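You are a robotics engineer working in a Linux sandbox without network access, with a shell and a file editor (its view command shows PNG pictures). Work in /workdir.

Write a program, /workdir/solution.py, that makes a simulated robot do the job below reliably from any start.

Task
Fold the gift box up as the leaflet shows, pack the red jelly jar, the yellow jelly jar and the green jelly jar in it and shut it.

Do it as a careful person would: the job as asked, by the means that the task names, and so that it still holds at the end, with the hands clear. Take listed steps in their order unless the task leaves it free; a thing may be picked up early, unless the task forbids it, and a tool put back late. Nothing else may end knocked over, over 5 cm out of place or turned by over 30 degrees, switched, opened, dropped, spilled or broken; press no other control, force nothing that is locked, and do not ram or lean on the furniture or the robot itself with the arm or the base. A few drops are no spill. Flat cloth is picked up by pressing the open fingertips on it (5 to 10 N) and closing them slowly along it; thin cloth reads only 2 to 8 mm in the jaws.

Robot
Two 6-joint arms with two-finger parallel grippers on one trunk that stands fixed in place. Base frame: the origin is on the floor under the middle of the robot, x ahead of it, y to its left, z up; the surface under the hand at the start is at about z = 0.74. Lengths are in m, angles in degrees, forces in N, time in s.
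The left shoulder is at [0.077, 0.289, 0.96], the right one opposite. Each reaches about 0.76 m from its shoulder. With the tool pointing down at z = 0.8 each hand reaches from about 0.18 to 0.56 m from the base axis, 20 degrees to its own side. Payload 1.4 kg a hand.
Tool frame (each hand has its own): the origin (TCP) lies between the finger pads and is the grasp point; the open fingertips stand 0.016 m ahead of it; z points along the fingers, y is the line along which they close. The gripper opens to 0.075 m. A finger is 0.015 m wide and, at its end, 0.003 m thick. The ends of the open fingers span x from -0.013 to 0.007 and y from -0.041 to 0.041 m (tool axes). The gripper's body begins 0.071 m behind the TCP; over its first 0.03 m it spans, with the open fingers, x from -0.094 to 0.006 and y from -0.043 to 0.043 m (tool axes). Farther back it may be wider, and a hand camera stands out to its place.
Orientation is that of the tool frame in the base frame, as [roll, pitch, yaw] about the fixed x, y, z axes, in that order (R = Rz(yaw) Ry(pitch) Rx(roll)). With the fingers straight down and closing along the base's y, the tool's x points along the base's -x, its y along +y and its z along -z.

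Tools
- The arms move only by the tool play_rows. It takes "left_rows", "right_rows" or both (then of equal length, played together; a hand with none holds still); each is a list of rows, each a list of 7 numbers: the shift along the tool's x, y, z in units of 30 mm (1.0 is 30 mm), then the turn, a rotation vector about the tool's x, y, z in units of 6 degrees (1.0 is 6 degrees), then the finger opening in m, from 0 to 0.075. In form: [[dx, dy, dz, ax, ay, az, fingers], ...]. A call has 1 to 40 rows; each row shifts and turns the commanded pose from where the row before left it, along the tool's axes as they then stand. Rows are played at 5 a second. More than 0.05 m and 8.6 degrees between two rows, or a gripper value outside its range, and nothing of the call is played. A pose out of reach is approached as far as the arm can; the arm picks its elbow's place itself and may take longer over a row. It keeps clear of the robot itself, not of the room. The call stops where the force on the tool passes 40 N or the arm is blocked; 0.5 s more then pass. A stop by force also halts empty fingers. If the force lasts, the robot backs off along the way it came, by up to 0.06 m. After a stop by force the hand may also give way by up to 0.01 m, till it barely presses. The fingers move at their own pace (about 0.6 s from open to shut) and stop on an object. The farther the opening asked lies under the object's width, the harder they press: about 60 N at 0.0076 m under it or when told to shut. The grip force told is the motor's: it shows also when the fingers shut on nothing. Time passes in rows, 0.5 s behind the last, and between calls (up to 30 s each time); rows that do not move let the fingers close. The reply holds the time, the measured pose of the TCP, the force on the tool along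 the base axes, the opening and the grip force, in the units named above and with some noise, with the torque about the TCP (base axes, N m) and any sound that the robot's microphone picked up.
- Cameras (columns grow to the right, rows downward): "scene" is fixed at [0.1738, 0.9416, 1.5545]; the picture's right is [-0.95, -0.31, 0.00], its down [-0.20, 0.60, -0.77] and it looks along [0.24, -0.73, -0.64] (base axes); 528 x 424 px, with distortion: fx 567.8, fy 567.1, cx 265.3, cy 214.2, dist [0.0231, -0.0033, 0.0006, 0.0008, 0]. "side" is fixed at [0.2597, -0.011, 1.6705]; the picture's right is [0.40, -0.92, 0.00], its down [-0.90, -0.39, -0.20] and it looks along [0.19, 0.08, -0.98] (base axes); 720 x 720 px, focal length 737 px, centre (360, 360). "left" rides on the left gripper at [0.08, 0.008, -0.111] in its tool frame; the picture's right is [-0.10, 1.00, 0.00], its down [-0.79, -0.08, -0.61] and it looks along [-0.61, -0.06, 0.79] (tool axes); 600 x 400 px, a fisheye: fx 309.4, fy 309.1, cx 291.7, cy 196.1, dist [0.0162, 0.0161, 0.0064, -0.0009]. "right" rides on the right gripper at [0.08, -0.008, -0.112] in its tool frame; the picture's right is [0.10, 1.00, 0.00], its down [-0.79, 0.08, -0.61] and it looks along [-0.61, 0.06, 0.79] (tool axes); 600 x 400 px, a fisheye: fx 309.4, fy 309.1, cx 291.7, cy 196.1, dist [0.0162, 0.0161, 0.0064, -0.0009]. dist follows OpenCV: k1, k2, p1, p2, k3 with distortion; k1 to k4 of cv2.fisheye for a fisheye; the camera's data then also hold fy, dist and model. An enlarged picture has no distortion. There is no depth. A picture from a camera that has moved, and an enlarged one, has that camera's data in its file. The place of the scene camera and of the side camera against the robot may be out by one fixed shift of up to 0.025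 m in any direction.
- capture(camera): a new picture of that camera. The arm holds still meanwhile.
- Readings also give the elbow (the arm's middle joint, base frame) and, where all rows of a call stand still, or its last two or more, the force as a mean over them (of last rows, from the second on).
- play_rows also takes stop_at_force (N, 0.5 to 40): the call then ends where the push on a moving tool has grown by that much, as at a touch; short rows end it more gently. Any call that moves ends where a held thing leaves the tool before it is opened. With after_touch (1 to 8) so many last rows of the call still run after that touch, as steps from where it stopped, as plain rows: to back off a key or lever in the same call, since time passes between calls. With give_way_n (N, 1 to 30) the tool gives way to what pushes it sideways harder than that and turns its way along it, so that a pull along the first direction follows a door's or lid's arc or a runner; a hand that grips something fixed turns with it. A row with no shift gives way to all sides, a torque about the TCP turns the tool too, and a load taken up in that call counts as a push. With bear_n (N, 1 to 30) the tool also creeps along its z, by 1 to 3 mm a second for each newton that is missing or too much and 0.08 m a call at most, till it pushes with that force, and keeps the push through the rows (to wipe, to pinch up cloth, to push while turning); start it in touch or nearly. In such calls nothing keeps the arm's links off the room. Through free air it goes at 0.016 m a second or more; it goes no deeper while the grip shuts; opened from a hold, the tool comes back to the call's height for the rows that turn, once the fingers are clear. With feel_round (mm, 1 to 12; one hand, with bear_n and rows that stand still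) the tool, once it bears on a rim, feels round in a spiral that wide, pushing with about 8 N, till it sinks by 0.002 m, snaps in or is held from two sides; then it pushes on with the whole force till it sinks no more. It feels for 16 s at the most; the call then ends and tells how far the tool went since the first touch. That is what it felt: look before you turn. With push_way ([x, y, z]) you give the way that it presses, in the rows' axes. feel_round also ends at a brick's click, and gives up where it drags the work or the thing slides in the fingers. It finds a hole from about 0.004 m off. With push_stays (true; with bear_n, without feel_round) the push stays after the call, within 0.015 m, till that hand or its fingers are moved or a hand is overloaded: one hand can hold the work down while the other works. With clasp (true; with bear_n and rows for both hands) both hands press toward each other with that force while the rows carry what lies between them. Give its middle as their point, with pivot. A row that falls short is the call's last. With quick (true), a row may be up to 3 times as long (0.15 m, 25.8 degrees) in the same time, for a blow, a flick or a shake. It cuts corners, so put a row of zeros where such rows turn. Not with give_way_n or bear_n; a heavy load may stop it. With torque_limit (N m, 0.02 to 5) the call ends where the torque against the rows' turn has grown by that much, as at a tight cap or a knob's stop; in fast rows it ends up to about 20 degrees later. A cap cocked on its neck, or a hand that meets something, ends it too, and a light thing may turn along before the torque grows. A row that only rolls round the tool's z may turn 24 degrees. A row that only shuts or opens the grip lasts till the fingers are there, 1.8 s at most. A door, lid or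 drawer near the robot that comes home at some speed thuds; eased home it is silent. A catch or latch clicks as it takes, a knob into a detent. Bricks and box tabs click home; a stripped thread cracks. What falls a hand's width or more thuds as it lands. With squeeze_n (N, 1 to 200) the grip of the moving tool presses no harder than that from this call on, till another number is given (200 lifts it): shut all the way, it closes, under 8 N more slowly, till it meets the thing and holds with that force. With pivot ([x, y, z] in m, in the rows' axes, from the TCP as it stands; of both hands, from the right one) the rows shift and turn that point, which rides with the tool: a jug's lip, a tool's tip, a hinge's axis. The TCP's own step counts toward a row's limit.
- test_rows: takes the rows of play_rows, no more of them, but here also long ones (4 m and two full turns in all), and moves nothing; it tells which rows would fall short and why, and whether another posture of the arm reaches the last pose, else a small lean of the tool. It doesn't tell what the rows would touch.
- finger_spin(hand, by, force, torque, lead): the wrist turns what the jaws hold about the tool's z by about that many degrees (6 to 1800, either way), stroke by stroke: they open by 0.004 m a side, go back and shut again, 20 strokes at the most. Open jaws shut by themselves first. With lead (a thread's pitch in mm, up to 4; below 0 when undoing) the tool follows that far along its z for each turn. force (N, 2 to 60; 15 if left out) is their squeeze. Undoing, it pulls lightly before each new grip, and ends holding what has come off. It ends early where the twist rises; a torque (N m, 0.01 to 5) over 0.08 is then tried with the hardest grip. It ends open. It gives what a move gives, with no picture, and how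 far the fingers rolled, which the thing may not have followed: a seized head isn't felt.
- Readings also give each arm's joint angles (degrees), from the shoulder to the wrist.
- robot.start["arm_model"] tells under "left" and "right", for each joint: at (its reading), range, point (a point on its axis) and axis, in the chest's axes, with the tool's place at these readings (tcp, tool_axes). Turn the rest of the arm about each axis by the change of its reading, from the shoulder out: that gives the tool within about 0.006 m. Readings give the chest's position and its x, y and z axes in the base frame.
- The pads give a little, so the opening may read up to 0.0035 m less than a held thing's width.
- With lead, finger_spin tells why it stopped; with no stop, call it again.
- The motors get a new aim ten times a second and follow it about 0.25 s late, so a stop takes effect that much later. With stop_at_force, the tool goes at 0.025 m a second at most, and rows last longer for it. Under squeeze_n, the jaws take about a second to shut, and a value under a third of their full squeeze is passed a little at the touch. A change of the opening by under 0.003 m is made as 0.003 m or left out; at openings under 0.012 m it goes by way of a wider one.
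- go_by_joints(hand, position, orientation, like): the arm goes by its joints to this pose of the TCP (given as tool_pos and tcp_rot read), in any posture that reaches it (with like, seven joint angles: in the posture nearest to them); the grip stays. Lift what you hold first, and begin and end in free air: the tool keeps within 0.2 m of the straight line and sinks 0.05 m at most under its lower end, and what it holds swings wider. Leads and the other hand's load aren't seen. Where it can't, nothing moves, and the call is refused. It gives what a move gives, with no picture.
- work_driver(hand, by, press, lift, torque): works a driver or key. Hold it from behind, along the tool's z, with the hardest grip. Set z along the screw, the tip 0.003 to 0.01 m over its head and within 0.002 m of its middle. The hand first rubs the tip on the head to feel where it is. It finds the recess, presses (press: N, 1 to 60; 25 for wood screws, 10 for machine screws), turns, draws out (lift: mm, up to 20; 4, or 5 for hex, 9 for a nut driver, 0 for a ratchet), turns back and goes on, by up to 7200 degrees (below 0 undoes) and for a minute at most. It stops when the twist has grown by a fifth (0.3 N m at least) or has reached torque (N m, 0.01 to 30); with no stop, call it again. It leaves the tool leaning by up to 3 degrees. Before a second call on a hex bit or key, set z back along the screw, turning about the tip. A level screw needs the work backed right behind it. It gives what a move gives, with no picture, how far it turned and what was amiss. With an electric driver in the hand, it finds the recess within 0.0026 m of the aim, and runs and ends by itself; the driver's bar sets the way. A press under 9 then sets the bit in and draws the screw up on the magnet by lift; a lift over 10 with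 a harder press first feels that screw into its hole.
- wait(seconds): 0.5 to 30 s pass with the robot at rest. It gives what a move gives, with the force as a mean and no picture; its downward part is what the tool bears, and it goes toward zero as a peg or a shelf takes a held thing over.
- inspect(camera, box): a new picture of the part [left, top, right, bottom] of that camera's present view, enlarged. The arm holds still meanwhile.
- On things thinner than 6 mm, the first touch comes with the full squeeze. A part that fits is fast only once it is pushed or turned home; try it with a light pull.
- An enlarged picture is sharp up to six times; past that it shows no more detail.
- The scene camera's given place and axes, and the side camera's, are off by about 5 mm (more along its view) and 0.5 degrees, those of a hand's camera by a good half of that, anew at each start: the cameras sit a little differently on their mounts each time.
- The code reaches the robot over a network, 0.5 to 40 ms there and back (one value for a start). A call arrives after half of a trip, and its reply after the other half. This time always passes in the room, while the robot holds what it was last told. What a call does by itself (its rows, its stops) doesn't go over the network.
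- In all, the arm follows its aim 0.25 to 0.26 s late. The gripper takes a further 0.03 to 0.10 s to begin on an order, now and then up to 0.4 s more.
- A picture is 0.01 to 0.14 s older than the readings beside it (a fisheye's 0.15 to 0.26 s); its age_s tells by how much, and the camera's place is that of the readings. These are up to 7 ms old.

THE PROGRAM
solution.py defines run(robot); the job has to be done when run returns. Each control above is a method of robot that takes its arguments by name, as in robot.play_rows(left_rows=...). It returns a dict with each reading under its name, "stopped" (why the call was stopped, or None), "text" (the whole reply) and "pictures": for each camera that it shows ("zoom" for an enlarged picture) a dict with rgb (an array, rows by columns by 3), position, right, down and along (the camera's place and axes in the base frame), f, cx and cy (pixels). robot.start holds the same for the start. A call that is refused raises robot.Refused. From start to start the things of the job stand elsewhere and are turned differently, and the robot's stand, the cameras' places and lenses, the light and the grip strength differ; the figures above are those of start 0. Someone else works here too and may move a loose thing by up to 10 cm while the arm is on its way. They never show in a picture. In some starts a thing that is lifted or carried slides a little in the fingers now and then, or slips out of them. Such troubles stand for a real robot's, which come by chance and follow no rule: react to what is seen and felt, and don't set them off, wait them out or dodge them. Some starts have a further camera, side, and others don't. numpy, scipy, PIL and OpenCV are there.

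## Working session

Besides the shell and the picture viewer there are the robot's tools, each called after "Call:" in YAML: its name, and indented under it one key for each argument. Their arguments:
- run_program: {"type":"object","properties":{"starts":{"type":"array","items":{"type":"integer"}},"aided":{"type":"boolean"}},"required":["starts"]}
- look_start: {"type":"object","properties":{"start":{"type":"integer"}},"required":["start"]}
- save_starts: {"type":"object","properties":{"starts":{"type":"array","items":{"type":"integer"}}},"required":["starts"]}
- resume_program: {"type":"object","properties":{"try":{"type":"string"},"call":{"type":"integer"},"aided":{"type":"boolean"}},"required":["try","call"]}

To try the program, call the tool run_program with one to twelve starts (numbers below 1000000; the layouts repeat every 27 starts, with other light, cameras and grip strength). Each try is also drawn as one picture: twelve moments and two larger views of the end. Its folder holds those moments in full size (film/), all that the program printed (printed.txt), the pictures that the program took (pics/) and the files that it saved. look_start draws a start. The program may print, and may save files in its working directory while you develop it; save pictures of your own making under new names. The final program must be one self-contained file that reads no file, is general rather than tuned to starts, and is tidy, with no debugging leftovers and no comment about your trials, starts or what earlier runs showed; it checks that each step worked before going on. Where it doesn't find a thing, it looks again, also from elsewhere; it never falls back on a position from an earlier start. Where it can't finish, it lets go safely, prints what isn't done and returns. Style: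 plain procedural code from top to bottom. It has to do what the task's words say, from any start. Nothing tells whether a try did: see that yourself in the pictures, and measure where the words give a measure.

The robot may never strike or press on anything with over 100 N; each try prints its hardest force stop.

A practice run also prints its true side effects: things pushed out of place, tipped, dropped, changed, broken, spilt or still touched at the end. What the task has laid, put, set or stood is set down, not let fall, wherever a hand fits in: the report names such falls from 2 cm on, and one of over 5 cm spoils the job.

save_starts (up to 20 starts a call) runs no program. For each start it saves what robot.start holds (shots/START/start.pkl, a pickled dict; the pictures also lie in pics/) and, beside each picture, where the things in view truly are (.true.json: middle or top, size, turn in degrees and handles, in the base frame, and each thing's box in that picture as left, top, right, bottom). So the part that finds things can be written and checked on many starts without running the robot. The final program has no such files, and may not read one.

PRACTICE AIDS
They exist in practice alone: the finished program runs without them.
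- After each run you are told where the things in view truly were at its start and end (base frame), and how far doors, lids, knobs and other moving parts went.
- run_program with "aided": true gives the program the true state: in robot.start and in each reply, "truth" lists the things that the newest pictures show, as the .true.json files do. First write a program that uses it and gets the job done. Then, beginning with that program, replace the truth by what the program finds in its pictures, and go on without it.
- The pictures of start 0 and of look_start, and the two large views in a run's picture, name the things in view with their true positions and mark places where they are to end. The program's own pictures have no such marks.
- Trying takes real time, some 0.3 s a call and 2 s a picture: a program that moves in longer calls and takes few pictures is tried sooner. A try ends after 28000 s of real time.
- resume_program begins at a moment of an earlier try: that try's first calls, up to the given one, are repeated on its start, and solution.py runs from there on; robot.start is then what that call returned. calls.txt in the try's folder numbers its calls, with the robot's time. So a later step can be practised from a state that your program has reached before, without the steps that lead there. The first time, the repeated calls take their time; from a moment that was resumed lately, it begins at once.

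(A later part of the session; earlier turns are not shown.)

```bash
cd /workdir; cat src/a_head.py src/b_arm.py
```

```text
"""Fold the gift box, pack the three jelly jars and shut it."""
from types import SimpleNamespace

import cv2
import numpy as np
from scipy.optimize import least_squares
from scipy.spatial.transform import Rotation

HANDS = ("left", "right")
SIDE = {"left": 1, "right": -1}
OTHER = {"left": "right", "right": "left"}
TABLE = 0.74
UP = np.array([0, 0, 1.0])
DOWN = np.diag([-1, 1, -1.0])
TIP = np.array([0, 0, 0.015])
WIDE = 0.075

S = SimpleNamespace()


class Trouble(Exception):
    """A step cannot be done."""


def turn(axis, degrees):
    """Rotation matrix about an axis."""
    x, y, z = np.asarray(axis, float) / np.linalg.norm(axis)
    K = np.array([[0, -z, y], [z, 0, -x], [-y, x, 0]])
    a = np.radians(degrees)
    return np.eye(3) + np.sin(a) * K + (1 - np.cos(a)) * K @ K


def rotvec(R):
    return Rotation.from_matrix(R).as_rotvec()


def rotmat(v):
    return Rotation.from_rotvec(v).as_matrix()


def lean(toward, tilt, spin=0):
    """Tool axes: pointing down with its back at the bearing spin, the tip then swung toward a bearing."""
    a = np.radians(toward)
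    return turn([np.sin(a), -np.cos(a), 0], tilt) @ turn(UP, spin) @ DOWN


def wrap(degrees):
    return (degrees + 180) % 360 - 180


# ---------------------------------------------------------------- the arms
LIVE = [0, 1, 3, 4, 5, 6]
MOTOR_GIVE = 1 / np.array([360, 380, 330, 16, 15, 14.0])
GEAR_GIVE = 1 / np.array([1400, 1400, 1400, 130, 130, 130.0])
FRICTION_LAG = np.radians([0.07, 0.1, 0.25, 0.35, 0.25, 0.3])


def make_arm(start, hand):
    m = start["arm_model"][hand]
    C, origin = np.array(start["chest axes"]).T, np.array(start["chest position"])
    axis = np.array(m["axis"])[LIVE] @ C.T
    axis /= np.linalg.norm(axis, axis=1)[:, None]
    U, _, V = np.linalg.svd(C @ np.array(m["tool_axes"]).T)
    K = np.array([np.cross(np.eye(3), a) for a in axis])
    return SimpleNamespace(
        at=np.radians(m["at"])[LIVE], range=np.radians(m["range"])[LIVE], axis=axis, K=K, KK=K @ K,
        point=np.array(m["point"])[LIVE] @ C.T + origin, tcp=C @ m["tcp"] + origin, R=U @ V,
        offset=np.zeros(6), shift=np.zeros(3), mount=np.zeros(6), sag=np.zeros(6), slide=np.zeros(6))


def forward(arm, q):
    """Tool place, tool axes, joint points and joint axes at the joint angles q."""
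    d = (q - arm.at)[:, None, None]
    steps = np.eye(3) + np.sin(d) * arm.K + (1 - np.cos(d)) * arm.KK
    R, t = np.eye(3), np.zeros(3)
    points, axes = np.empty((6, 3)), np.empty((6, 3))
    for i, Q in enumerate(steps):
        points[i], axes[i] = R @ arm.point[i] + t, R @ arm.axis[i]
        R = R @ Q
        t = points[i] - R @ arm.point[i]
    return R @ arm.tcp + t, R @ arm.R, points, axes


def jacobian(p, points, axes):
    return np.vstack([np.cross(axes, p - points).T, axes.T])


def inverse(arm, p, R, q):
    """Joint angles for a tool pose, from the guess q, and how far they miss it."""
    for _ in range(40):
        p1, R1, points, axes = forward(arm, q)
        error = np.r_[p - p1, 0.2 * rotvec(R @ R1.T)]
        if np.linalg.norm(error) < 2e-5:
            break
        J = jacobian(p1, points, axes)
        J[3:] *= 0.2
        step = np.linalg.solve(J.T @ J + 1e-5 * np.eye(6), J.T @ error)
        q = np.clip(q + step * min(1, 0.4 / np.abs(step).max()), *arm.range.T)
    return q, np.linalg.norm(error)


def read_pose(hand):
    r = S.reading
    return np.array(r[hand + "_tool_pos"]), Rotation.from_euler("xyz", r[hand + "_tcp_rot"], degrees=True).as_matrix()


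def read_joints(hand):
    return inverse(S.arm[hand], *read_pose(hand), np.radians(S.reading[hand + "_joint angles"])[LIVE])[0]


def where(hand, point=TIP):
    """Calibrated place of a point of the tool, and the tool's axes."""
    arm, q = S.arm[hand], read_joints(hand)
    yielded = (q - arm.goal[:6]) / MOTOR_GIVE * GEAR_GIVE
    p, R = forward(arm, q + yielded + arm.offset)[:2]
    return p + arm.shift + R @ point, R


def force(hand):
    return np.array(S.reading[hand + "_ft_force"])


def opening(hand):
    return S.reading[hand + "_opening"]


def aim(hand, place, R, gap=0.0, push=(0, 0, 0), point=TIP):
    """Waypoint (six joints and the gap) at which a point of the tool lies at place and pushes with push."""
    arm = S.arm[hand]
    p = place - R @ point - arm.shift
    q, miss = inverse(arm, p, R, arm.goal[:6])
    if miss > 0.001:
        q, miss = inverse(arm, p, R, arm.at)
    if miss > 0.001:
        raise Trouble("the %s hand cannot reach %s" % (hand, np.round(place, 3)))
    _, _, points, axes = forward(arm, q)
    torque = np.cross(axes, place - arm.shift - points) @ push
    return np.r_[q - arm.offset + torque * (MOTOR_GIVE + GEAR_GIVE), gap]


def goal_pose(hand, point=TIP):
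    """Where the last waypoint puts a point of the tool if nothing pushes on it."""
    arm = S.arm[hand]
    p, R = forward(arm, arm.goal[:6] + arm.offset)[:2]
    return p + arm.shift + R @ point, R


def take_reading_as_goal(hand):
    arm = S.arm[hand]
    arm.sent = read_pose(hand)
    arm.goal = np.r_[read_joints(hand), arm.goal[6]]


def play(paths, step=0.03, hold=0, **options):
    """Move one or both hands through lists of waypoints, step metres a row at most. False after a stop."""
    count = max(len(p) for p in paths.values())
    paths = {h: [S.arm[h].goal, *p, *[p[-1]] * (count - len(p))] for h, p in paths.items()}
    fine = {h: [] for h in paths}
    for i in range(count):
        rows = 1
        for h, p in paths.items():
            poses = [forward(S.arm[h], q)[:2] for q in np.linspace(p[i][:6], p[i + 1][:6], 4)]
            for (p0, R0), (p1, R1) in zip(poses, poses[1:]):
                swing = np.degrees(np.linalg.norm(rotvec(R0.T @ R1)))
                rows = max(rows, 3 * np.linalg.norm(p1 - p0) / step, 3 * swing / min(7.2, 700 * step))
        for h, p in paths.items():
            fine[h] += list(np.linspace(p[i], p[i + 1], int(np.ceil(rows)) + 1)[1:])
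    fine = {h: p + [p[-1]] * hold for h, p in fine.items()}
    for first in range(0, max(len(p) for p in fine.values()), 40):
        rows = {h + "_rows": [next_row(S.arm[h], w) for w in p[first:first + 40]] for h, p in fine.items()}
        S.reading = S.robot.play_rows(**rows, **options)
        if S.reading["stopped"] or "out of reach" in S.reading["text"] or "would meet" in S.reading["text"]:
            for h in paths:
                take_reading_as_goal(h)
            return False
    return True


def next_row(arm, waypoint):
    """The row that leads to a waypoint, allowing for the sag and the friction of the joints."""
    arm.slide = np.clip(arm.slide + (waypoint - arm.goal)[:6] / np.radians(0.5), -1, 1)
    p, R = forward(arm, waypoint[:6] - arm.sag + arm.slide * FRICTION_LAG)[:2]
    p0, R0 = arm.sent
    arm.goal, arm.sent = waypoint, (p, R)
    row = np.r_[R0.T @ (p - p0) / 0.03, np.degrees(rotvec(R0.T @ R)) / 6, np.clip(waypoint[6], 0, WIDE)]
    return row.tolist()


def learn_sag(hand, share=0.7):
    """With the hand at rest in free air: note how far its joints stand off their goal."""
    arm = S.arm[hand]
    arm.sag = np.clip(arm.sag + share * (read_joints(hand) - arm.goal[:6]), -0.03, 0.03)


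def line(hand, place, R=None, gap=None, push=(0, 0, 0), point=TIP, start=None):
    """Waypoints along a straight line from the present goal, or from the pose start."""
    p0, R0 = start or goal_pose(hand, point)
    R = R0 if R is None else R
    gap = S.arm[hand].goal[6] if gap is None else gap
    swing = rotvec(R0.T @ R)
    count = int(max(np.linalg.norm(place - p0) / 0.04, np.linalg.norm(swing) / 0.24)) + 1
    return [aim(hand, p0 + (place - p0) * t, R0 @ rotmat(swing * t), gap, push, point)
            for t in np.arange(1, count + 1) / count]


def move(hand, place, R=None, gap=None, push=(0, 0, 0), point=TIP, **options):
    return play({hand: line(hand, place, R, gap, push, point)}, **options)


def grip(hand, gap, hold=3, **options):
    return play({hand: [np.r_[S.arm[hand].goal[:6], gap]]}, hold=hold, **options)


def finger(R, gap, facing):
    """Tool point at the tip of the finger whose pad faces the given way."""
    return TIP - [0, np.sign(R[:, 1] @ facing) * gap / 2, 0]


def corner(R, way):
    """Tool point of the closed fingertips that leads when they go the given way."""
    return TIP + np.clip(4 * (way @ R), -1, 1) * [0.006, 0.0027, 0]


def hover(targets, gap=0.0, height=0.06):
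    """Bring hands to just over their targets (place, axes, tool point), by way of a point higher up."""
    play({h: [aim(h, p + height * UP, R, gap, point=point)] for h, (p, R, point) in targets.items()}, step=0.04)
    play({h: line(h, p + 0.005 * UP, point=point) for h, (p, R, point) in targets.items()}, step=0.025)
    for h in targets:
        learn_sag(h)


def land(hand, place, R, point=TIP):
    """Lower a point of the tool until it is felt to touch; gives where it does."""
    gap, free = S.arm[hand].goal[6], force(hand)[2]
    for depth in (0.002, 0.0045, 0.007):
        play({hand: [aim(hand, place - depth * UP, R, gap, point=point)]}, step=0.005)
        touched = where(hand, point)[0]
        if force(hand)[2] - free > 2.5 and touched[2] > place[2] - depth + 0.0012:
            return touched
    raise Trouble("the %s hand finds nothing to press on" % hand)


def park_pose(hand):
    return np.array([0.27, 0.40 * SIDE[hand], 0.99]), DOWN


def reset_command(hand):
    """Go to the parking place by the joints, so that the commanded pose is known exactly."""
    arm = S.arm[hand]
    p, R = park_pose(hand)
    q = inverse(arm, p, R, arm.at)[0]
    S.reading = S.robot.go_by_joints(hand=hand, position=p.tolist(), orientation=[180, 0, 180],
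                                     like=np.insert(np.degrees(q), 2, 0).tolist())
    arm.goal, arm.sent = np.r_[q, arm.goal[6]], (p, R)


def park(*hands):
    return play({h: [aim(h, *park_pose(h), point=np.zeros(3))] for h in hands}, step=0.04)


def wake(robot):
    S.robot, S.reading = robot, robot.start
    S.arm = {h: make_arm(robot.start, h) for h in HANDS}
    for h in HANDS:
        S.arm[h].goal = np.r_[np.zeros(6), opening(h)]
        take_reading_as_goal(h)
    park(*HANDS)
    for h in HANDS:
        reset_command(h)
```

```bash
cd /workdir; cat src/c_blank.py src/d_cam.py src/e_cal0.py
```

```text
# ---------------------------------------------------------------- the blank
# In mm, from the middle of the base: x along the long walls, y toward the lid, z up from the table.
CARD = 1.6
EAR = [(88.5, 53), (131.4, 53), (135.4, 56.6), (135.4, 91), (110.5, 105.5), (88.5, 107)]
WING = [(82.6, 110.8), (91, 111.8), (99.3, 115.2), (107.6, 120.8), (115.7, 128.4), (124, 139.7),
        (132.4, 152), (132.4, 185.3), (82.6, 203)]
TUCK = [(79.3, 208.7), (79.3, 239), (77.3, 248.5), (73, 254), (66.7, 258.3), (58, 260.2)]


def make_panels():
    """For each panel: its parent, a point and the axis of its crease, and its outline."""
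    panels = {
        "base": (None, None, None, [(-90.8, -51), (90.8, -51), (90.8, 51), (-90.8, 51)]),
        "front": ("base", (0, -51), (-1, 0), [(-88.8, -108.3), (88.8, -108.3), (88.8, -51), (-88.8, -51)]),
        "back": ("base", (0, 51), (1, 0), [(-88.8, 51), (88.8, 51), (88.8, 109.1), (-88.8, 109.1)]),
        "lid": ("back", (0, 109.1), (1, 0), [(-83, 109.1), (83, 109.1), (83, 208.7), (-83, 208.7)]),
        "tuck": ("lid", (0, 208.7), (1, 0), TUCK + [(-x, y) for x, y in TUCK[::-1]]),
    }
    for s, end in ((1, "+"), (-1, "-")):
        for name, parent, crease, outline in (
                ("front ear", "front", 88.5, [(x, -y) for x, y in EAR]),
                ("back ear", "back", 88.5, EAR),
                ("wing", "lid", 82.6, WING),
                ("outer", "base", 90.8, [(90.8, -51.8), (148.8, -51.8), (148.8, 51.8), (90.8, 51.8)]),
                ("top", "outer" + end, 148.8, [(148.8, -48.6), (153.7, -48.4), (153.7, 48.4), (148.8, 48.6)]),
                ("inner", "top" + end, 153.7, [(153.7, -48.4), (210.3, -45.5), (210.3, 45.5), (153.7, 48.4)])):
            panels[name + end] = (parent, (s * crease, 0), (0, -s), [(s * x, y) for x, y in outline])
    return panels


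PANELS = make_panels()


def panel_frames(angles):
    """For each panel (R, t): where a point (x, y, height over the card's middle) of the flat blank goes."""
    frames = {"base": (np.eye(3), np.array([0, 0, CARD / 2]))}
    for name, (parent, point, axis, _) in PANELS.items():
        if parent:
            R, t = frames[parent]
            p = np.array([*point, 0.0])
            turned = R @ turn([*axis, 0], angles.get(name, 0))
            frames[name] = turned, t + (R - turned) @ p
    return frames


def box_axes():
    return turn(UP, S.yaw)


def on_box(x, y, z=0.0):
    """A point of the box (mm) in the robot's frame (m)."""
    return np.array([*S.centre, TABLE]) + box_axes() @ [x, y, z] / 1000


def in_box(place):
    return box_axes().T @ (place - [*S.centre, TABLE]) * 1000


def on_panel(name, point, angles=None):
    """A point of a panel in the robot's frame, and the panel's axes, with some crease angles replaced."""
    R, t = panel_frames({**S.angle, **(angles or {})})[name]
    return on_box(*(R @ point + t)), box_axes() @ R


# ---------------------------------------------------------------- cameras
def project(cam, P):
    """Pixels of the points P (..., 3), and their depth."""
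    d = np.asarray(P) - cam["position"]
    x, y, z = d @ cam["right"], d @ cam["down"], d @ cam["along"]
    if cam.get("model") == "fisheye":
        r = np.hypot(x, y) + 1e-12
        t = np.arctan2(r, z)
        k = cam["dist"]
        s = t * (1 + t**2 * (k[0] + t**2 * (k[1] + t**2 * (k[2] + t**2 * k[3])))) / r
        x, y = x * s, y * s
    else:
        x, y = x / np.maximum(z, 1e-3), y / np.maximum(z, 1e-3)
        if cam.get("model") == "radial":
            k = cam["dist"]
            r2 = np.minimum(x * x + y * y, 1.5)
            s = 1 + r2 * (k[0] + r2 * (k[1] + r2 * k[4]))
            x, y = (x * s + 2 * k[2] * x * y + k[3] * (r2 + 2 * x * x),
                    y * s + 2 * k[3] * x * y + k[2] * (r2 + 2 * y * y))
    return np.stack([cam["cx"] + cam["f"] * x, cam["cy"] + cam.get("fy", cam["f"]) * y], -1), z


def camera_axes(cam):
    return np.stack([cam["right"], cam["down"], cam["along"]], 1)


def placed(cam, position, axes):
    return {**cam, "position": position, "right": axes[:, 0], "down": axes[:, 1], "along": axes[:, 2]}


def nudged(cam, x):
    """The camera shifted by x[:3] and turned by x[3:]."""
    return placed(cam, cam["position"] + x[:3], rotmat(x[3:6]) @ camera_axes(cam))


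def wrist_camera(arm, q, seat, offset, shift, mount):
    """Place and axes of a wrist camera for the joint readings q and a calibration."""
    p, R = forward(arm, q + offset)[:2]
    return p + shift + R @ (seat[0] + mount[:3]), R @ rotmat(mount[3:]) @ seat[1]


def wrist_picture(hand):
    """A picture of a wrist camera, placed by the calibration."""
    arm = S.arm[hand]
    cam = S.robot.capture(camera=hand)["pictures"][hand]
    p, R = read_pose(hand)
    seat = R.T @ (cam["position"] - p), R.T @ camera_axes(cam)
    q = read_joints(hand)
    return {**placed(cam, *wrist_camera(arm, q, seat, arm.offset, arm.shift, arm.mount)), "q": q, "seat": seat}

def rim_samples(step=5.0):
    out=[]
    polys={n:np.array(p[3],'f') for n,p in PANELS.items()}
    for n,o in polys.items():
        m=o.mean(0)
        for a,b in zip(o,np.roll(o,-1,0)):
            L=np.linalg.norm(b-a); t=(b-a)/L; nn=np.array([-t[1],t[0]]); nn*=np.sign(nn@(m-a))
            k=max(1,int(L/step))
            for u in (np.arange(k)+.5)/k:
                p=a+(b-a)*u; q=p-nn*4
                if any(cv2.pointPolygonTest(v,(float(q[0]),float(q[1])),False)>=0 for v in polys.values()): continue
                if abs(p[0])<14 and p[1]<-100 or abs(p[1])<12 and abs(p[0])>205: continue
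                out.append(np.r_[p,t,nn])
    return np.array(out)
RIM=rim_samples()
def feat(rgb):
    f=cv2.GaussianBlur(rgb.astype('f'),(0,0),0.8)+4
    l=np.log(f)
    return np.dstack([l[...,0]-0.5*l[...,1]-0.5*l[...,2],l.mean(2)])
def fit_cam(cam,c,Rb):
    F=feat(cam['rgb']); H,Wd=F.shape[:2]
    X=lambda p,z=1.2: c+np.c_[p,np.full(len(p),z)]@Rb.T/1000
    P=X(RIM[:,:2]); x=np.zeros(6); prior=np.diag(1/np.array([.01]*3+[.05]*3)**2)
    for L,sigs in ((24,(12,8,5,3)),(8,(3,2,1.2)),(4,(1.2,.8,.8))):
        cm=nudged(cam,x); u,z=project(cm,P); t=project(cm,X(RIM[:,:2]+RIM[:,2:4]))[0]-u; t/=np.linalg.norm(t,axis=1)[:,None]
        n=np.c_[-t[:,1],t[:,0]]; n*=np.sign(((project(cm,X(RIM[:,:2]+RIM[:,4:6]))[0]-u)*n).sum(1))[:,None]
        s=np.arange(-L-2,L+2.1,0.5)
        U=(u[:,None]+n[:,None]*s[None,:,None]).astype('f')
        prof=sum(cv2.remap(F,U+(t*k).astype('f')[:,None],None,cv2.INTER_LINEAR,borderMode=cv2.BORDER_REPLICATE) for k in(-2,0,2))/3
        sc=np.clip((prof[:,6:,0]-prof[:,:-6,0])/0.08,0,2)*(np.abs(prof[:,6:,1]-prof[:,:-6,1])<0.7); s=s[3:-3]
        ok=(u[:,0]>4)&(u[:,0]<Wd-4)&(u[:,1]>4)&(u[:,1]<H-4)&(z>0.03)
        if cam.get('model')=='fisheye': ok&=~((u[:,1]>150)&(np.abs(u[:,0]-295)<20+(u[:,1]-150)*0.7))
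        J=np.stack([((project(nudged(cam,x+e*1e-4),P)[0]-u)*n).sum(1)/1e-4 for e in np.eye(6)],1)[ok]; sc=sc[ok]**3
        dx=np.zeros(6)
        for sg in sigs:
            for _ in range(4):
                d=J@dx; w=sc*np.exp(-.5*((s-d[:,None])/sg)**2); m=(w@s)/(w.sum(1)+1e-9); ww=w.sum(1)/(w.sum(1)+1.0)
                Hs=J.T@(J*ww[:,None])/sg**2/4
                dx=np.linalg.solve(Hs+prior,J.T@(ww*m)/sg**2/4-prior@x)
        x=x+dx
    return x,Hs,ww.sum(),np.sqrt((ww*(m-J@dx)**2).sum()/ww.sum())

CALIBRATION_SPREAD = np.r_[0.01, 0.01, 0.01, 0.05, 0.05, 0.05, [0.015] * 3, [0.004] * 3, [0.005] * 3]


def survey_poses(hand, count):
    """Varied reachable poses from which the wrist camera sees the flat blank."""
    arm, side, poses = S.arm[hand], SIDE[hand], []
    rng = np.random.default_rng(1)
    camera = np.array([0.08, 0, -0.111])
    for _ in range(3000):
        toward = rng.uniform(-180, 180) if len(poses) % 2 else -side * rng.uniform(0, 100)
        R = lean(toward, rng.uniform(0, 50), -side * rng.uniform(-40, 110))
        sight = R @ [-0.45, 0, 0.89]
        p = on_box(rng.uniform(-100, 100), rng.uniform(-60, 100)) - sight * rng.uniform(0.22, 0.34) - R @ camera
        if p[2] < 0.85 or sight[2] > -0.6 or min((p + R @ camera)[0], (p - 0.22 * R[:, 2])[0]) < 0.22 \
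                or side * p[1] < -0.15:
            continue
        q, miss = inverse(arm, p, R, arm.at)
        if miss < 1e-4 and np.minimum(q - arm.range[:, 0], arm.range[:, 1] - q).min() > 0.15:
            poses.append(q)
        if len(poses) == count:
            break
    ordered = [arm.goal[:6]]
    while poses:
        ordered.append(poses.pop(int(np.argmin([np.abs(q - ordered[-1]).max() for q in poses]))))
    return ordered[1:]


def fit_arm(arm, views):
    """Joint offsets, base shift and camera mount that explain the camera poses seen."""
    def misfit(x):
        out = [x / CALIBRATION_SPREAD]
        for cam, weight in views:
            p, R = wrist_camera(arm, cam["q"], cam["seat"], x[:6], x[6:9], x[9:])
            out.append(weight @ np.r_[p - cam["position"], rotvec(R @ camera_axes(cam).T)])
        return np.concatenate(out)

    fit = least_squares(misfit, np.r_[arm.offset, arm.shift, arm.mount], x_scale=CALIBRATION_SPREAD,
                        loss="soft_l1", f_scale=2.0)
    arm.offset, arm.shift, arm.mount = fit.x[:6], fit.x[6:9], fit.x[9:]
    return np.sqrt(np.mean(fit.fun[15:] ** 2))


def calibrate(hand):
    arm, views = S.arm[hand], []
    for q in survey_poses(hand, 14):
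        play({hand: [np.r_[q, 0.0]]}, step=0.04, hold=2)
        learn_sag(hand, 0.3)
        cam = wrist_picture(hand)
        x, H, n, rms = fit_cam(cam, on_box(0, 0), box_axes())
        cover = np.linalg.inv(H + np.eye(6)) + np.diag([0.0007] * 3 + [0.0025] * 3) ** 2
        if n > 40:
            views.append((nudged(cam, x), np.linalg.cholesky(np.linalg.inv(cover)).T))
            r = fit_arm(arm, views)
            print(hand, np.round(x[:3] * 1000, 1), np.round(np.degrees(x[3:]), 2), int(n), round(rms, 2), round(r, 2))
    print(hand, np.degrees(arm.offset), arm.shift * 1000, arm.mount[:3] * 1000, np.degrees(arm.mount[3:]))
    arm.views = [({k: v for k, v in c.items() if k != 'rgb'}, w) for c, w in views]
    park(hand)
```

```bash
cd /workdir; cat src/g_slide.py src/h_fold.py src/x_dev.py dev/t4.py
```

```text
# ---------------------------------------------------------------- sliding the flat blank over the table
HUB = (0, 45)
TURNING_PLACE = np.array([0.42, 0.04])


def drag(tracks):
    """Press closed fingertips on the card, each right under its wrist, and lead them along their tracks."""
    axes = {h: lean(-25 * SIDE[h], 12, -25 * SIDE[h]) for h in tracks}
    points = {h: corner(axes[h], -UP) for h in tracks}
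    hover({h: (t[0], axes[h], points[h]) for h, t in tracks.items()})
    press, ways = -4 * UP, {}
    for h, t in tracks.items():
        R, point = axes[h], points[h]
        t = t + land(h, t[0], R, point) - t[0]
        heading = np.gradient(t, axis=0)
        heading /= np.linalg.norm(heading, axis=1)[:, None] + 0.0003
        ways[h] = [aim(h, p, R, 0, press + 3 * d, point) for p, d in zip([*t, t[-1]], [*heading, heading[-1]])]
        ways[h] += [aim(h, t[-1], R, 0, press, point), aim(h, t[-1] + 0.006 * UP, R, point=point)]
    play(ways, step=0.012)
    play({h: line(h, t[-1] + 0.06 * UP) for h, t in tracks.items()})


def slide_once(hub, yaw):
    """One stroke that takes the blank toward a pose: one hand from afar, both hands near by."""
    here = on_box(*HUB, CARD)
    shift = np.r_[hub - here[:2], 0]
    if np.linalg.norm(shift) > 0.05:
        start = on_box(0, 0, CARD)
        drag({"left" if start[1] + shift[1] / 2 > 0 else "right": np.linspace(start, start + shift, 8)})
        return
    swing = np.clip(wrap(yaw - S.yaw) * 1.15, -64, 64)
    steps = np.linspace(0, 1, 4 + int(abs(swing) / 8))
    drag({h: np.array([here + shift * t + turn(UP, swing * (t - 0.5)) @ [0, 0.095 * SIDE[h], 0] for t in steps])
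          for h in HANDS})

# ---------------------------------------------------------------- folding
def crimp(hand, crease, outward, width, roll):
    """Start a flap that lies flat: one fingertip presses behind its crease, the other takes its edge and rolls it up."""
    gap = min(WIDE, width + 0.018)
    axis = np.cross(outward, UP)
    flat = lean(0, 0, wrap(2 * np.degrees(np.arctan2(axis[1], axis[0]))) / 2)
    inner = finger(flat, gap + 0.002, outward)
    R = turn(axis, -np.degrees(CARD / 1000 / gap)) @ flat
    place = crease - 0.008 * outward
    hover({hand: (place, R, inner)}, gap)
    place = land(hand, place, R, inner)
    load = inner * [1, 0.5, 1]
    play({hand: [aim(hand, place + R @ (load - inner), R, gap, -23 * UP, load)]}, step=0.004); st(hand, 'pressed', inner)
    grip(hand, width - 0.004, hold=6, squeeze_n=12); st(hand, 'closed', inner)
    inner = finger(flat, opening(hand) + 0.002, outward)
    place = where(hand, inner)[0]
    play({hand: [aim(hand, place, turn(axis, a) @ flat, width - 0.004, -23 * UP, inner)
                 for a in np.linspace(0, roll, 7)]}); st(hand, 'rolled', inner)
    T('rolled')
    R = turn(axis, roll) @ flat
    grip(hand, WIDE, hold=2)
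    play({hand: [aim(hand, place, R, WIDE, point=inner), aim(hand, place + 0.07 * UP, R, WIDE, point=inner)]}, step=0.02)


def hold_down(hand, x, y, R, newtons):
    """Press the base on the table with the closed fingertips."""
    point, place = corner(R, -UP), on_box(x, y, CARD)
    hover({hand: (place, R, point)})
    place = land(hand, place, R, point)
    play({hand: [aim(hand, place, R, 0, -newtons * UP, point)]}, step=0.008)
    return place, R, point


def let_go(hand, held):
    """Take the holding fingertips off the base and draw them back along their own line."""
    place, R, point = held
    clear = place + 0.004 * UP
    play({hand: [aim(hand, place, R, point=point), aim(hand, clear, R, point=point)]}, step=0.012)
    move(hand, clear - 0.13 * R[:, 2], point=point)


def pushing(hand, R, panel, x, y, angles, newtons, along=0.0):
    """Waypoint at which the closed fingertips push on the outer face of a panel, and along it toward its crease."""
    place, Q = on_panel(panel, [x, y, -CARD / 2], angles)
    toward_crease = Q @ np.cross([*PANELS[panel][2], 0], UP)
    return aim(hand, place, R, 0, newtons * Q[:, 2] + along * toward_crease, corner(R, Q[:, 2]))

# ================================================================ dev harness
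import pickle, os, glob, time
np.set_printoptions(precision=3,suppress=True,linewidth=170)
class Wrapped:
    def __init__(s,r,n): s.r=r; s.n=n; s.start=r.start; s.Refused=r.Refused; s.log=[]
    def __getattr__(s,k):
        f=getattr(s.r,k)
        def g(**kw):
            s.n+=1; out=f(**kw); s.last=out
            if k not in('capture','inspect','test_rows'):
                extra=[l for l in out['text'].split('\n') if not any(l.startswith(k) for k in ('left_','right_','clock','chest','left joints','right joints','stops so far'))]
                if extra: print('   !',s.n,extra)
                if hasattr(S,'arm'): s.log.append((s.n,{h:(S.arm[h].goal.copy(),S.arm[h].sag.copy(),S.arm[h].slide.copy()) for h in HANDS},{a:b for a,b in out.items() if a not in('pictures','truth')}))
            return out
        return g
NAMES={'front wall':'front','back wall':'back','lid':'lid','tuck flap':'tuck'}
for a,b in (('right','+'),('left','-')):
    NAMES.update({a+' front ear':'front ear'+b,a+' back ear':'back ear'+b,a+' lid wing':'wing'+b,a+' outer wall':'outer'+b,a+' wall top':'top'+b,a+' inner wall':'inner'+b})
def things(r):
    t=r['truth']
    if isinstance(t,dict): t=t['things']
    return {x['name'].replace('gift box ',''):x for x in t}
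def truth_update(r):
    t=things(r)
    for k,v in t.items():
        if 'now' in v: S.angle[NAMES[k]]=v['now']
    if 'gift box' in t:
        b=t['gift box']; c=np.array(b['centre'][:2]); Fm=panel_frames(S.angle)
        L={}
        for k in t:
            if NAMES.get(k) in ('front','back','lid','tuck','outer+','outer-','top+','top-','inner+','inner-'):
                n=NAMES[k]; R,tt=Fm[n]; L[k]=(R@[*PANELS[n][1],0]+tt)[:2]/1000
        f=lambda x: np.concatenate([x[:2]+turn(UP,x[2])[:2,:2]@L[k]-t[k]['pivot'][:2] for k in L]+[x[:2]-c,[(x[2]-b['yaw'])*0.001]])
        x=least_squares(f,[*c,b['yaw']]).x; S.centre=x[:2]; S.yaw=x[2]; S.tilt=b.get('tilt')
    return t
def zoom(cam,P,half,name=None):
    c=S.fixed[cam]; (u,v),z=project(c,P); h=half*c['f']/z; H,W=c['size']
    r=S.robot.inspect(camera=cam,box=[int(np.clip(a,0,m)) for a,m in ((u-h,W),(v-h,H),(u+h,W),(v+h,H))])
    if name: save(name,r['pictures']['zoom']['rgb'])
    return r
def save(name,rgb):
    S.shot=getattr(S,'shot',0)+1; cv2.imwrite('v%02d_%s.jpg'%(S.shot,name),rgb[...,::-1])
def show(tag):
    print('>>',tag,' '.join('%s=%.0f'%(k.replace(' ear','E'),v) for k,v in S.angle.items() if abs(v)>1.5),'| c',np.round(S.centre*1000,1),'yaw %.1f'%S.yaw,'tilt %s'%S.tilt if S.tilt else '')
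def T(tag,pic=None,at=(0,0,30),half=0.2,cam='side'):
    """truth look"""
    if cam in HANDS:
        r=S.robot.capture(camera=cam)
        if pic: save(tag,r['pictures'][cam]['rgb'])
    else: r=zoom(cam,on_box(*at),half,tag if pic else None)
    truth_update(r); show(tag)
def st(h,tag='',point=TIP):
    p,R=where(h,point); g,Rg=goal_pose(h,point)
    print('  ',tag,h[0],'box',np.round(in_box(p),1),'err',np.round((p-g)*1000,1),np.round(np.degrees(rotvec(R@Rg.T)),1),'F',force(h),'M',S.reading[h+'_wrist_torque'],'open',opening(h))
def stage(name):
    d={k:v for k,v in vars(S).items() if k not in('robot','shot')}
    d['n']=S.robot.n; d['reading']={k:v for k,v in S.reading.items() if k!='pictures'}
    key='%s_%s'%(os.path.basename(os.getcwd()),name)
    pickle.dump(d,open('/workdir/state/%s.pkl'%key,'wb'))
    open('/workdir/state/index.txt','a').write('%s %s %s\n'%(key,fingerprint(S.reading),S.robot.n))
    print('== STAGE',name,'try',os.path.basename(os.getcwd()),'call',S.robot.n,'clock',S.reading['clock'])
def fingerprint(r): return '%.0f_'%r['clock']+'_'.join('%.0f'%(v*1000) for h in HANDS for v in r[h+'_tool_pos'])
def mark(name):
    S.reading=S.robot.wait(seconds=0.5); stage(name)
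def begin(robot):
    """returns the name of the stage that was resumed, or None"""
    if robot.start.get('clock',0)>0.5:
        me=np.array([float(v) for v in fingerprint(robot.start).split('_')])
        rows=[l.split() for l in open('/workdir/state/index.txt')][::-1]
        key,fp,n=min(rows,key=lambda r:np.abs(np.array([float(v) for v in r[1].split('_')])-me).sum())
        vars(S).update(pickle.load(open('/workdir/state/%s.pkl'%key,'rb'))); S.robot=Wrapped(robot,S.n); S.reading=robot.start
        print('resumed',key,fp,fingerprint(robot.start)); return key.split('_',2)[2]
    S.angle={}; truth_update(robot.start)
    S.fixed={k:{**{a:b for a,b in c.items() if a!='rgb'},'size':c['rgb'].shape[:2]} for k,c in robot.start['pictures'].items() if k not in HANDS}
    wake(Wrapped(robot,0))
def end():
    pickle.dump((S.arm,S.robot.log),open('log.pkl','wb'))
def run(robot):
    at=begin(robot)
    if at=='cal':
        S.angle={}
        for i in range(6):
            slide_once(np.array([0.42,0.045]),0); T('slid')
            if abs(S.yaw)<4 and np.linalg.norm(on_box(*HUB)[:2]-[0.42,0.045])<0.01: break
        park('right'); mark('O1'); at='O1'
    if at=='O1':
        y=box_axes()[:,1]
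        crimp('left',on_box(-20,208.7,CARD),y,0.0515,40); T('tuck',1,(0,200,10),0.12,'scene')
        crimp('left',on_box(-40,-51,CARD),-y,0.0573,45); T('front',1,(0,-60,10),0.12,'side')
        park('left'); T('both',1,cam='scene',at=(0,50,0),half=0.25)
        mark('crimped')
    end()
```

View /workdir/start0/pics/000_side.png

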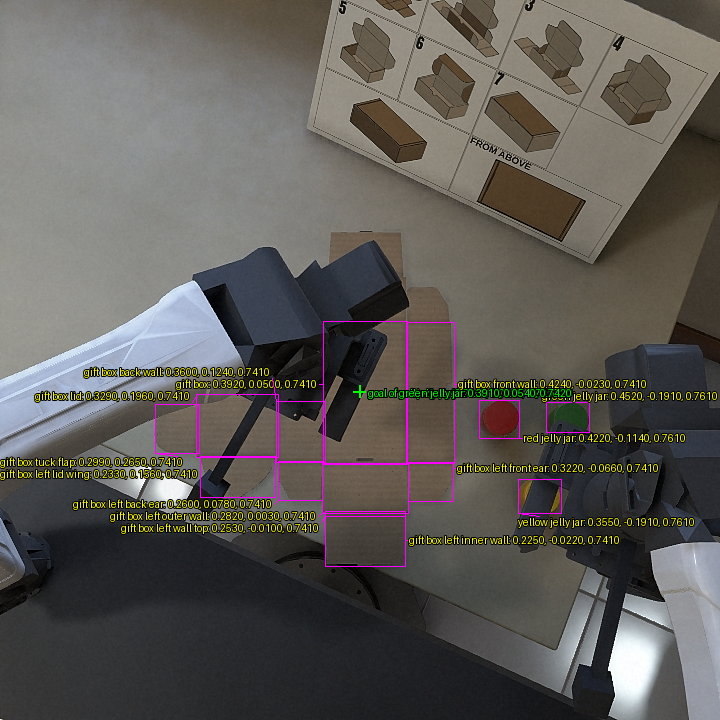

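```bash
cd /workdir; cat dev/pl.py dev/off.py dev/sheet.py; ls runs | tail -5; ls shots/19 shots/19/pics; cat shots/19/pics/*scene.true.json | head -150
```

```text
exec(open('/workdir/dev/off.py').read())
from scipy.spatial import ConvexHull
import functools, itertools
_s=pickle.load(open('/workdir/shots/19/start.pkl','rb')); S.reading=_s
S.arm={h:make_arm(_s,h) for h in HANDS}
for h in HANDS: S.arm[h].goal=np.r_[S.arm[h].at,0]; S.arm[h].shift=np.zeros(3)
S.angle={}
exec(open('/workdir/dev/geo.py').read().split('MID = 0.8')[1].split('def fill')[1].join(['def fill','']))
@functools.lru_cache(None)
def hulls(hand,g):
    return {k:(v,np.unique(np.round(ConvexHull(v).equations,5),axis=0)) for k,v in hand_parts(hand,g).items()}
def link_balls(arm,q):
    p,R,pts,ax=forward(arm,q); B=[]
    def cap(a,b,r):
        n=int(np.linalg.norm(b-a)/0.025)+2
        B.append(np.c_[np.linspace(a,b,n),np.full(n,r)])
    cap(pts[1],pts[2],0.04); cap(pts[2],pts[3],0.04)
    cap(pts[3]-0.02*ax[3],pts[3]+0.02*ax[3],0.04)
    cap(pts[3],pts[4],0.036); cap(pts[4],pts[4]-ax[4]*0.04,0.035)
    return np.vstack(B)
@functools.lru_cache(None)
def hand_cloud(hand,g):
    out=[]
    for k,(v,_) in hulls(hand,g).items():
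        for s in ConvexHull(v).simplices:
            a,b,c=v[s]; n=int(max(np.linalg.norm(a-b),np.linalg.norm(a-c),np.linalg.norm(c-b))/14)+1
            out+= [a+(b-a)*i/n+(c-a)*j/n for i in range(n+1) for j in range(n+1-i)]
    out=np.array(out); _,i=np.unique(np.round(out/10),axis=0,return_index=True)
    return np.vstack([out[i]]+[v for v,_ in hulls(hand,g).values()])
def sdist(hand,g,p,R,P):
    L=(P-p)@R*1000
    return {k:(L@e[:,:3].T+e[:,3]).max(1) for k,(v,e) in hulls(hand,g).items()}
FILL={n:fill(p[3],7.0) for n,p in PANELS.items()}
FN=np.concatenate([[n]*len(v) for n,v in FILL.items()])
def cloud(ang):
    Fm=panel_frames(ang)
    return np.array([*S.centre,TABLE])+np.vstack([FILL[n]@Fm[n][0].T+Fm[n][1] for n in FILL])@box_axes().T/1000
def solve(h,P,R,g=0.0,pt=TIP):
    arm=S.arm[h]; p=P-R@pt; q,miss=inverse(arm,p,R,arm.at)
    return SimpleNamespace(h=h,p=p,R=R,g=round(g,3),q=q,miss=miss)
def clear(o,C,touch=(),cap=30):
    """clearances (mm) of a solved hand; touch: panels that the fingertips may touch"""
    arm=S.arm[o.h]; out={}
    if o.miss>1e-3: return {'MISS':-100-o.miss*1000}
    m=np.degrees(np.minimum(o.q-arm.range[:,0],arm.range[:,1]-o.q)); m[2]-=15
    out['q%d'%(m.argmin()+1)]=m.min()
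    o.balls=link_balls(arm,o.q); o.cloud=o.p+hand_cloud(o.h,o.g)/1000@o.R.T
    for k,(v,_) in hulls(o.h,o.g).items():
        if k[:3] not in('tip','mid'): out[k+'/table']=(o.p[2]+v@o.R[2]/1000).min()*1000-740
    Pb=np.vstack([np.c_[o.cloud,np.zeros(len(o.cloud))],o.balls[8:]]); out['BODY']=(np.maximum(Pb[:,0]-0.15,Pb[:,2]-0.895)-Pb[:,3]).min()*1000
    near=np.linalg.norm(C-o.p+o.R[:,2]*0.08,axis=1)<0.19; free=~np.isin(FN[near],touch)
    if near.any():
        for k,d in sdist(o.h,o.g,o.p,o.R,C[near]).items():
            if k[:3]=='tip': d=np.where(free,d+4,np.where(d<-2.5,d+2.5,99))
            if k[:3]=='mid': d=np.where(free,d+2,d+6)
            i=d.argmin(); out[k+'/'+FN[near][i]]=d[i]
    d=(np.linalg.norm(C[::3,None]-o.balls[10:,:3],axis=2)-o.balls[10:,3]).min(1)*1000; out['arm/'+FN[::3][d.argmin()]]=d.min()
    return out
def worst(d,n=1):
    k=sorted(d,key=d.get); return d[k[0]],' '.join('%s %.0f'%(a,d[a]) for a in k[:n])
def pair(a,b):
    ds=[]
    for a,b in((a,b),(b,a)):
        ds.append(min(d.min() for d in sdist(a.h,a.g,a.p,a.R,b.cloud).values()))
        ds.append((np.linalg.norm(a.cloud[::2,None]-b.balls[:,:3],axis=2)-b.balls[:,3]).min()*1000)
    ds.append((np.linalg.norm(a.balls[:,None,:3]-b.balls[:,:3],axis=2)-b.balls[:,3]-a.balls[:,None,3]).min()*1000)
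    return min(ds)
def draw(hands,ang,views=((0,90),(0,0),(-90,0),(-30,30)),size=350,span=0.5,tag=''):
    c,Rb=on_box(0,0),box_axes(); Fm=panel_frames(ang); faces=[]
    for n,(Q,t) in Fm.items():
        o=np.c_[np.array(PANELS[n][3],float),np.zeros(len(PANELS[n][3]))]
        m=o.mean(0)
        for a,b in zip(o,np.roll(o,-1,0)):
            faces.append((c+(np.array([a,b,m])@Q.T+t)@Rb.T/1000,(110,160,210),1))
    balls=[]
    for o in hands:
        for k,(v,e) in hulls(o.h,o.g).items():
            for s in ConvexHull(v).simplices: faces.append((o.p+v[s]/1000@o.R.T,(200,120,90) if o.h=='left' else (90,180,90),0))
        balls+=list(link_balls(S.arm[o.h],o.q))
    ims=[]
    for az,el in views:
        a,e=np.radians([az,el]); f=np.array([np.cos(a)*np.cos(e),np.sin(a)*np.cos(e),-np.sin(e)]); r=np.array([np.sin(a),-np.cos(a),0]); d=np.cross(f,r)
        im=np.full((size,size,3),255,np.uint8); o=c+[0,0,0.08]
        px=lambda P:np.round(np.stack([(P-o)@r,(P-o)@d],-1)*size/span+size/2).astype(np.int32)
        if el==0: cv2.line(im,(0,int(px(c)[1])),(size,int(px(c)[1])),(0,0,0))
        items=[(P.mean(0)@f,P,col,k) for P,col,k in faces]+[(b[:3]@f,b,(190,190,190),2) for b in balls]
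        for z,P,col,k in sorted(items,key=lambda t:-t[0]):
            if k==2: cv2.circle(im,tuple(map(int,px(P[:3]))),int(P[3]*size/span),col,1); continue
            n=np.cross(P[1]-P[0],P[2]-P[0]); n/=np.linalg.norm(n)+1e-12
            cv2.fillConvexPoly(im,px(P),tuple(float(x)*(0.55+0.45*abs(n@(f+0.5*d+0.3*r))/1.16) for x in col))
            if k: cv2.line(im,*[tuple(map(int,u)) for u in px(P[:2])],(0,0,120))
        cv2.putText(im,tag,(3,14),0,0.5,(0,0,255)); ims.append(im)
    return np.hstack(ims)
def rand_lean(rng,tmax=75,tmin=0): return (round(rng.uniform(-180,180)/5)*5,round(np.sqrt(rng.uniform(tmin**2,tmax**2))/5)*5,round(rng.uniform(-180,180)/5)*5)
def score(h,sits,cut=-1e9):
    """sits: iterable of (P,R,g,pt,cloud,touch)"""
    best=(99,''); os_=[]
    for i,(P,R,g,pt,C,touch) in enumerate(sits):
        o=solve(h,P,R,g,pt); w=worst(clear(o,C,touch)); os_.append(o)
        if w[0]<best[0]: best=(w[0],'#%d %s'%(i,w[1]))
        if best[0]<cut: break
    return best[0],best[1],os_
def search(h,make,sample,n=600,cut=0,keep=40,seed=0,top=6,steps=None):
    rng=np.random.default_rng(seed); out={}
    for i in range(n):
        if out and i>n//3 and i%2:
            ks=sorted(out,key=lambda k:-out[k][0])[:keep]; k=ks[rng.integers(len(ks))]
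            k=tuple(int(a+(5 if steps is None else steps[j])*rng.integers(-2,3)) for j,a in enumerate(k))
        else: k=tuple(int(a) for a in sample(rng))
        if k in out: continue
        sits=make(*k)
        if sits is None: continue
        r=score(h,sits,cut)
        if r[0]>=cut: out[k]=r
    ks=sorted(out,key=lambda k:-out[k][0])
    for k in ks[:top]: print('  ',h,k,'%.0f'%out[k][0],out[k][1])
    return [(k,*out[k]) for k in ks]
def best_pairs(A,B,n=40,top=6,cap=20):
    res=[]
    for a in A[:n]:
        for b in B[:n]:
            lim=min(a[1],b[1],cap)
            if len(res)>=top and lim<=res[top-1][0]: continue
            d=1e9
            for x,y in zip(a[3],itertools.cycle(b[3])):
                d=min(d,pair(x,y))
                if d<5: break
            res.append((min(lim,d-15),a[0],a[1],b[0],b[1],d,a,b)); res.sort(key=lambda r:-r[0])
    for r in res[:top]: print('  PAIR %.0f'%r[0],r[1],'%.0f'%r[2],r[3],'%.0f'%r[4],'arms %.0f'%r[5])
    return res
import glob
for f in sorted(glob.glob('/workdir/src/[a-x]_*.py')): exec(compile(open(f).read(),f,'exec'))
import sys,glob,cv2,numpy as np,os
d=sorted(glob.glob('/workdir/runs/*'),key=os.path.getmtime)[-1] if len(sys.argv)<2 or sys.argv[1]=='-' else glob.glob('/workdir/runs/'+sys.argv[1]+'*')[0]
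fs=sorted(glob.glob(d+'/v*.jpg'))
if len(sys.argv)>2 and sys.argv[2]!='-': fs=eval('[fs[i] for i in np.r_[%s] if i<len(fs)]'%sys.argv[2])
n=len(fs); cols=int(sys.argv[3]) if len(sys.argv)>3 else (2 if n<=4 else 3 if n<=9 else 4)
w=min(700,1400//cols); ims=[]
for f in fs:
    im=cv2.imread(f); s=w/max(im.shape[:2]); im=cv2.resize(im,None,fx=s,fy=s,interpolation=cv2.INTER_AREA)
    im=(255*(np.clip(im/max(60,np.percentile(im,99.5)),0,1))**0.8).astype(np.uint8)
    cv2.putText(im,os.path.basename(f)[1:-4],(4,16),0,0.55,(0,255,255),1); ims.append(im)
h=max(i.shape[0] for i in ims); rows=(n+cols-1)//cols
o=np.zeros((rows*h,cols*w,3),np.uint8)
for k,im in enumerate(ims): o[k//cols*h:k//cols*h+im.shape[0],k%cols*w:k%cols*w+im.shape[1]]=im
cv2.imwrite('/tmp/s.jpg',o); print(d,n)
026_start19
027_start19
028_start19
029_start19
030_start19
shots/19:
pics
start.pkl

shots/19/pics:
000_left.json
000_left.png
000_left.true.json
000_right.json
000_right.png
000_right.true.json
000_scene.json
000_scene.png
000_scene.true.json
000_side.json
000_side.png
000_side.true.json
{"time_s": 0.0, "things": [{"name": "gift box", "centre": [0.478, 0.036, 0.741], "size": [0.181, 0.102, 0.002], "yaw": -84.0, "tilt": 0, "foot_top_z": [0.74, 0.742], "box": [211, 242, 285, 336]}, {"name": "red jelly jar", "centre": [0.467, -0.251, 0.761], "size": [0.042, 0.042, 0.042], "yaw": 82.0, "tilt": 0, "foot_top_z": [0.74, 0.782], "box": [288, 161, 308, 187]}, {"name": "gift box inside", "top": [0.482, 0.036, 0.742], "size": [0.142, 0.076], "yaw": -84.0}, {"name": "yellow jelly jar", "centre": [0.615, -0.329, 0.761], "size": [0.042, 0.042, 0.042], "yaw": 88.0, "tilt": 0, "foot_top_z": [0.74, 0.782], "box": [239, 122, 257, 147]}, {"name": "green jelly jar", "centre": [0.62, -0.232, 0.761], "size": [0.042, 0.042,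 0.042], "yaw": -156.0, "tilt": 0, "foot_top_z": [0.74, 0.782], "box": [222, 151, 242, 175]}, {"name": "gift box front wall", "centre": [0.399, 0.027, 0.741], "moves": "turns", "axis": [-0.1, 0.99, 0.0], "pivot": [0.427, 0.03, 0.741], "now": 0.0, "shut_open": [90.0, 0.0], "box": [265, 252, 313, 342]}, {"name": "gift box left front ear", "centre": [0.389, 0.138, 0.741], "handles": [[0.391, 0.155, 0.741]], "moves": "turns", "axis": [0.99, 0.1, 0.0], "pivot": [0.389, 0.115, 0.741], "now": -0.0, "shut_open": [90.0, 0.0], "box": [261, 335, 296, 365]}, {"name": "gift box right inner wall", "centre": [0.497, -0.145, 0.741], "handles": [[0.499, -0.166, 0.741]], "moves": "turns", "axis": [-0.99, -0.1, 0.0], "pivot": [0.494, -0.117, 0.741], "now": -0.0, "shut_open": [90.0, 0.0], "box": [246, 198, 294, 226]}, {"name": "gift box right front ear", "centre": [0.411, -0.083, 0.741], "handles": [[0.417, -0.099, 0.741]], "moves": "turns", "axis": [-0.99, -0.1, 0.0], "pivot": [0.407, -0.061, 0.741], "now": -0.0, "shut_open": [90.0, 0.0], "box": [286, 235, 313, 258]}, {"name": "gift box right wall top", "centre": [0.493, -0.115, 0.741], "moves": "turns", "axis": [-0.99, -0.1, 0.0], "pivot": [0.493, -0.112, 0.741], "now": -0.0, "shut_open": [90.0, 0.0], "box": [245, 218, 290, 228]}, {"name": "gift box right outer wall", "centre": [0.49, -0.084, 0.741], "moves": "turns", "axis": [-0.99, -0.1, 0.0], "pivot": [0.487, -0.055, 0.741], "now": -0.0, "shut_open": [90.0, 0.0], "box": [238, 219, 291, 252]}, {"name": "gift box left outer wall", "centre": [0.466, 0.155, 0.741], "moves": "turns", "axis": [0.99, 0.1, 0.0], "pivot": [0.469, 0.126, 0.741], "now": -0.0, "shut_open": [90.0, 0.0], "box": [202, 323, 265, 368]}, {"name": "gift box left wall top", "centre": [0.462, 0.186, 0.741], "moves": "turns",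 "axis": [0.99, 0.1, 0.0], "pivot": [0.463, 0.184, 0.741], "now": -0.0, "shut_open": [90.0, 0.0], "box": [203, 354, 256, 369]}, {"name": "gift box left inner wall", "centre": [0.459, 0.216, 0.741], "handles": [[0.457, 0.237, 0.741]], "moves": "turns", "axis": [0.99, 0.1, 0.0], "pivot": [0.462, 0.188, 0.741], "now": -0.0, "shut_open": [90.0, 0.0], "box": [194, 357, 256, 402]}, {"name": "gift box right back ear", "centre": [0.567, -0.066, 0.741], "handles": [[0.565, -0.084, 0.741]], "moves": "turns", "axis": [-0.99, -0.1, 0.0], "pivot": [0.567, -0.044, 0.741], "now": 0.0, "shut_open": [90.0, 0.0], "box": [212, 221, 241, 243]}, {"name": "gift box back wall", "centre": [0.558, 0.044, 0.741], "moves": "turns", "axis": [0.1, -0.99, 0.0], "pivot": [0.529, 0.041, 0.741], "now": -0.0, "shut_open": [90.0, 0.0], "box": [183, 238, 237, 323]}]}
```

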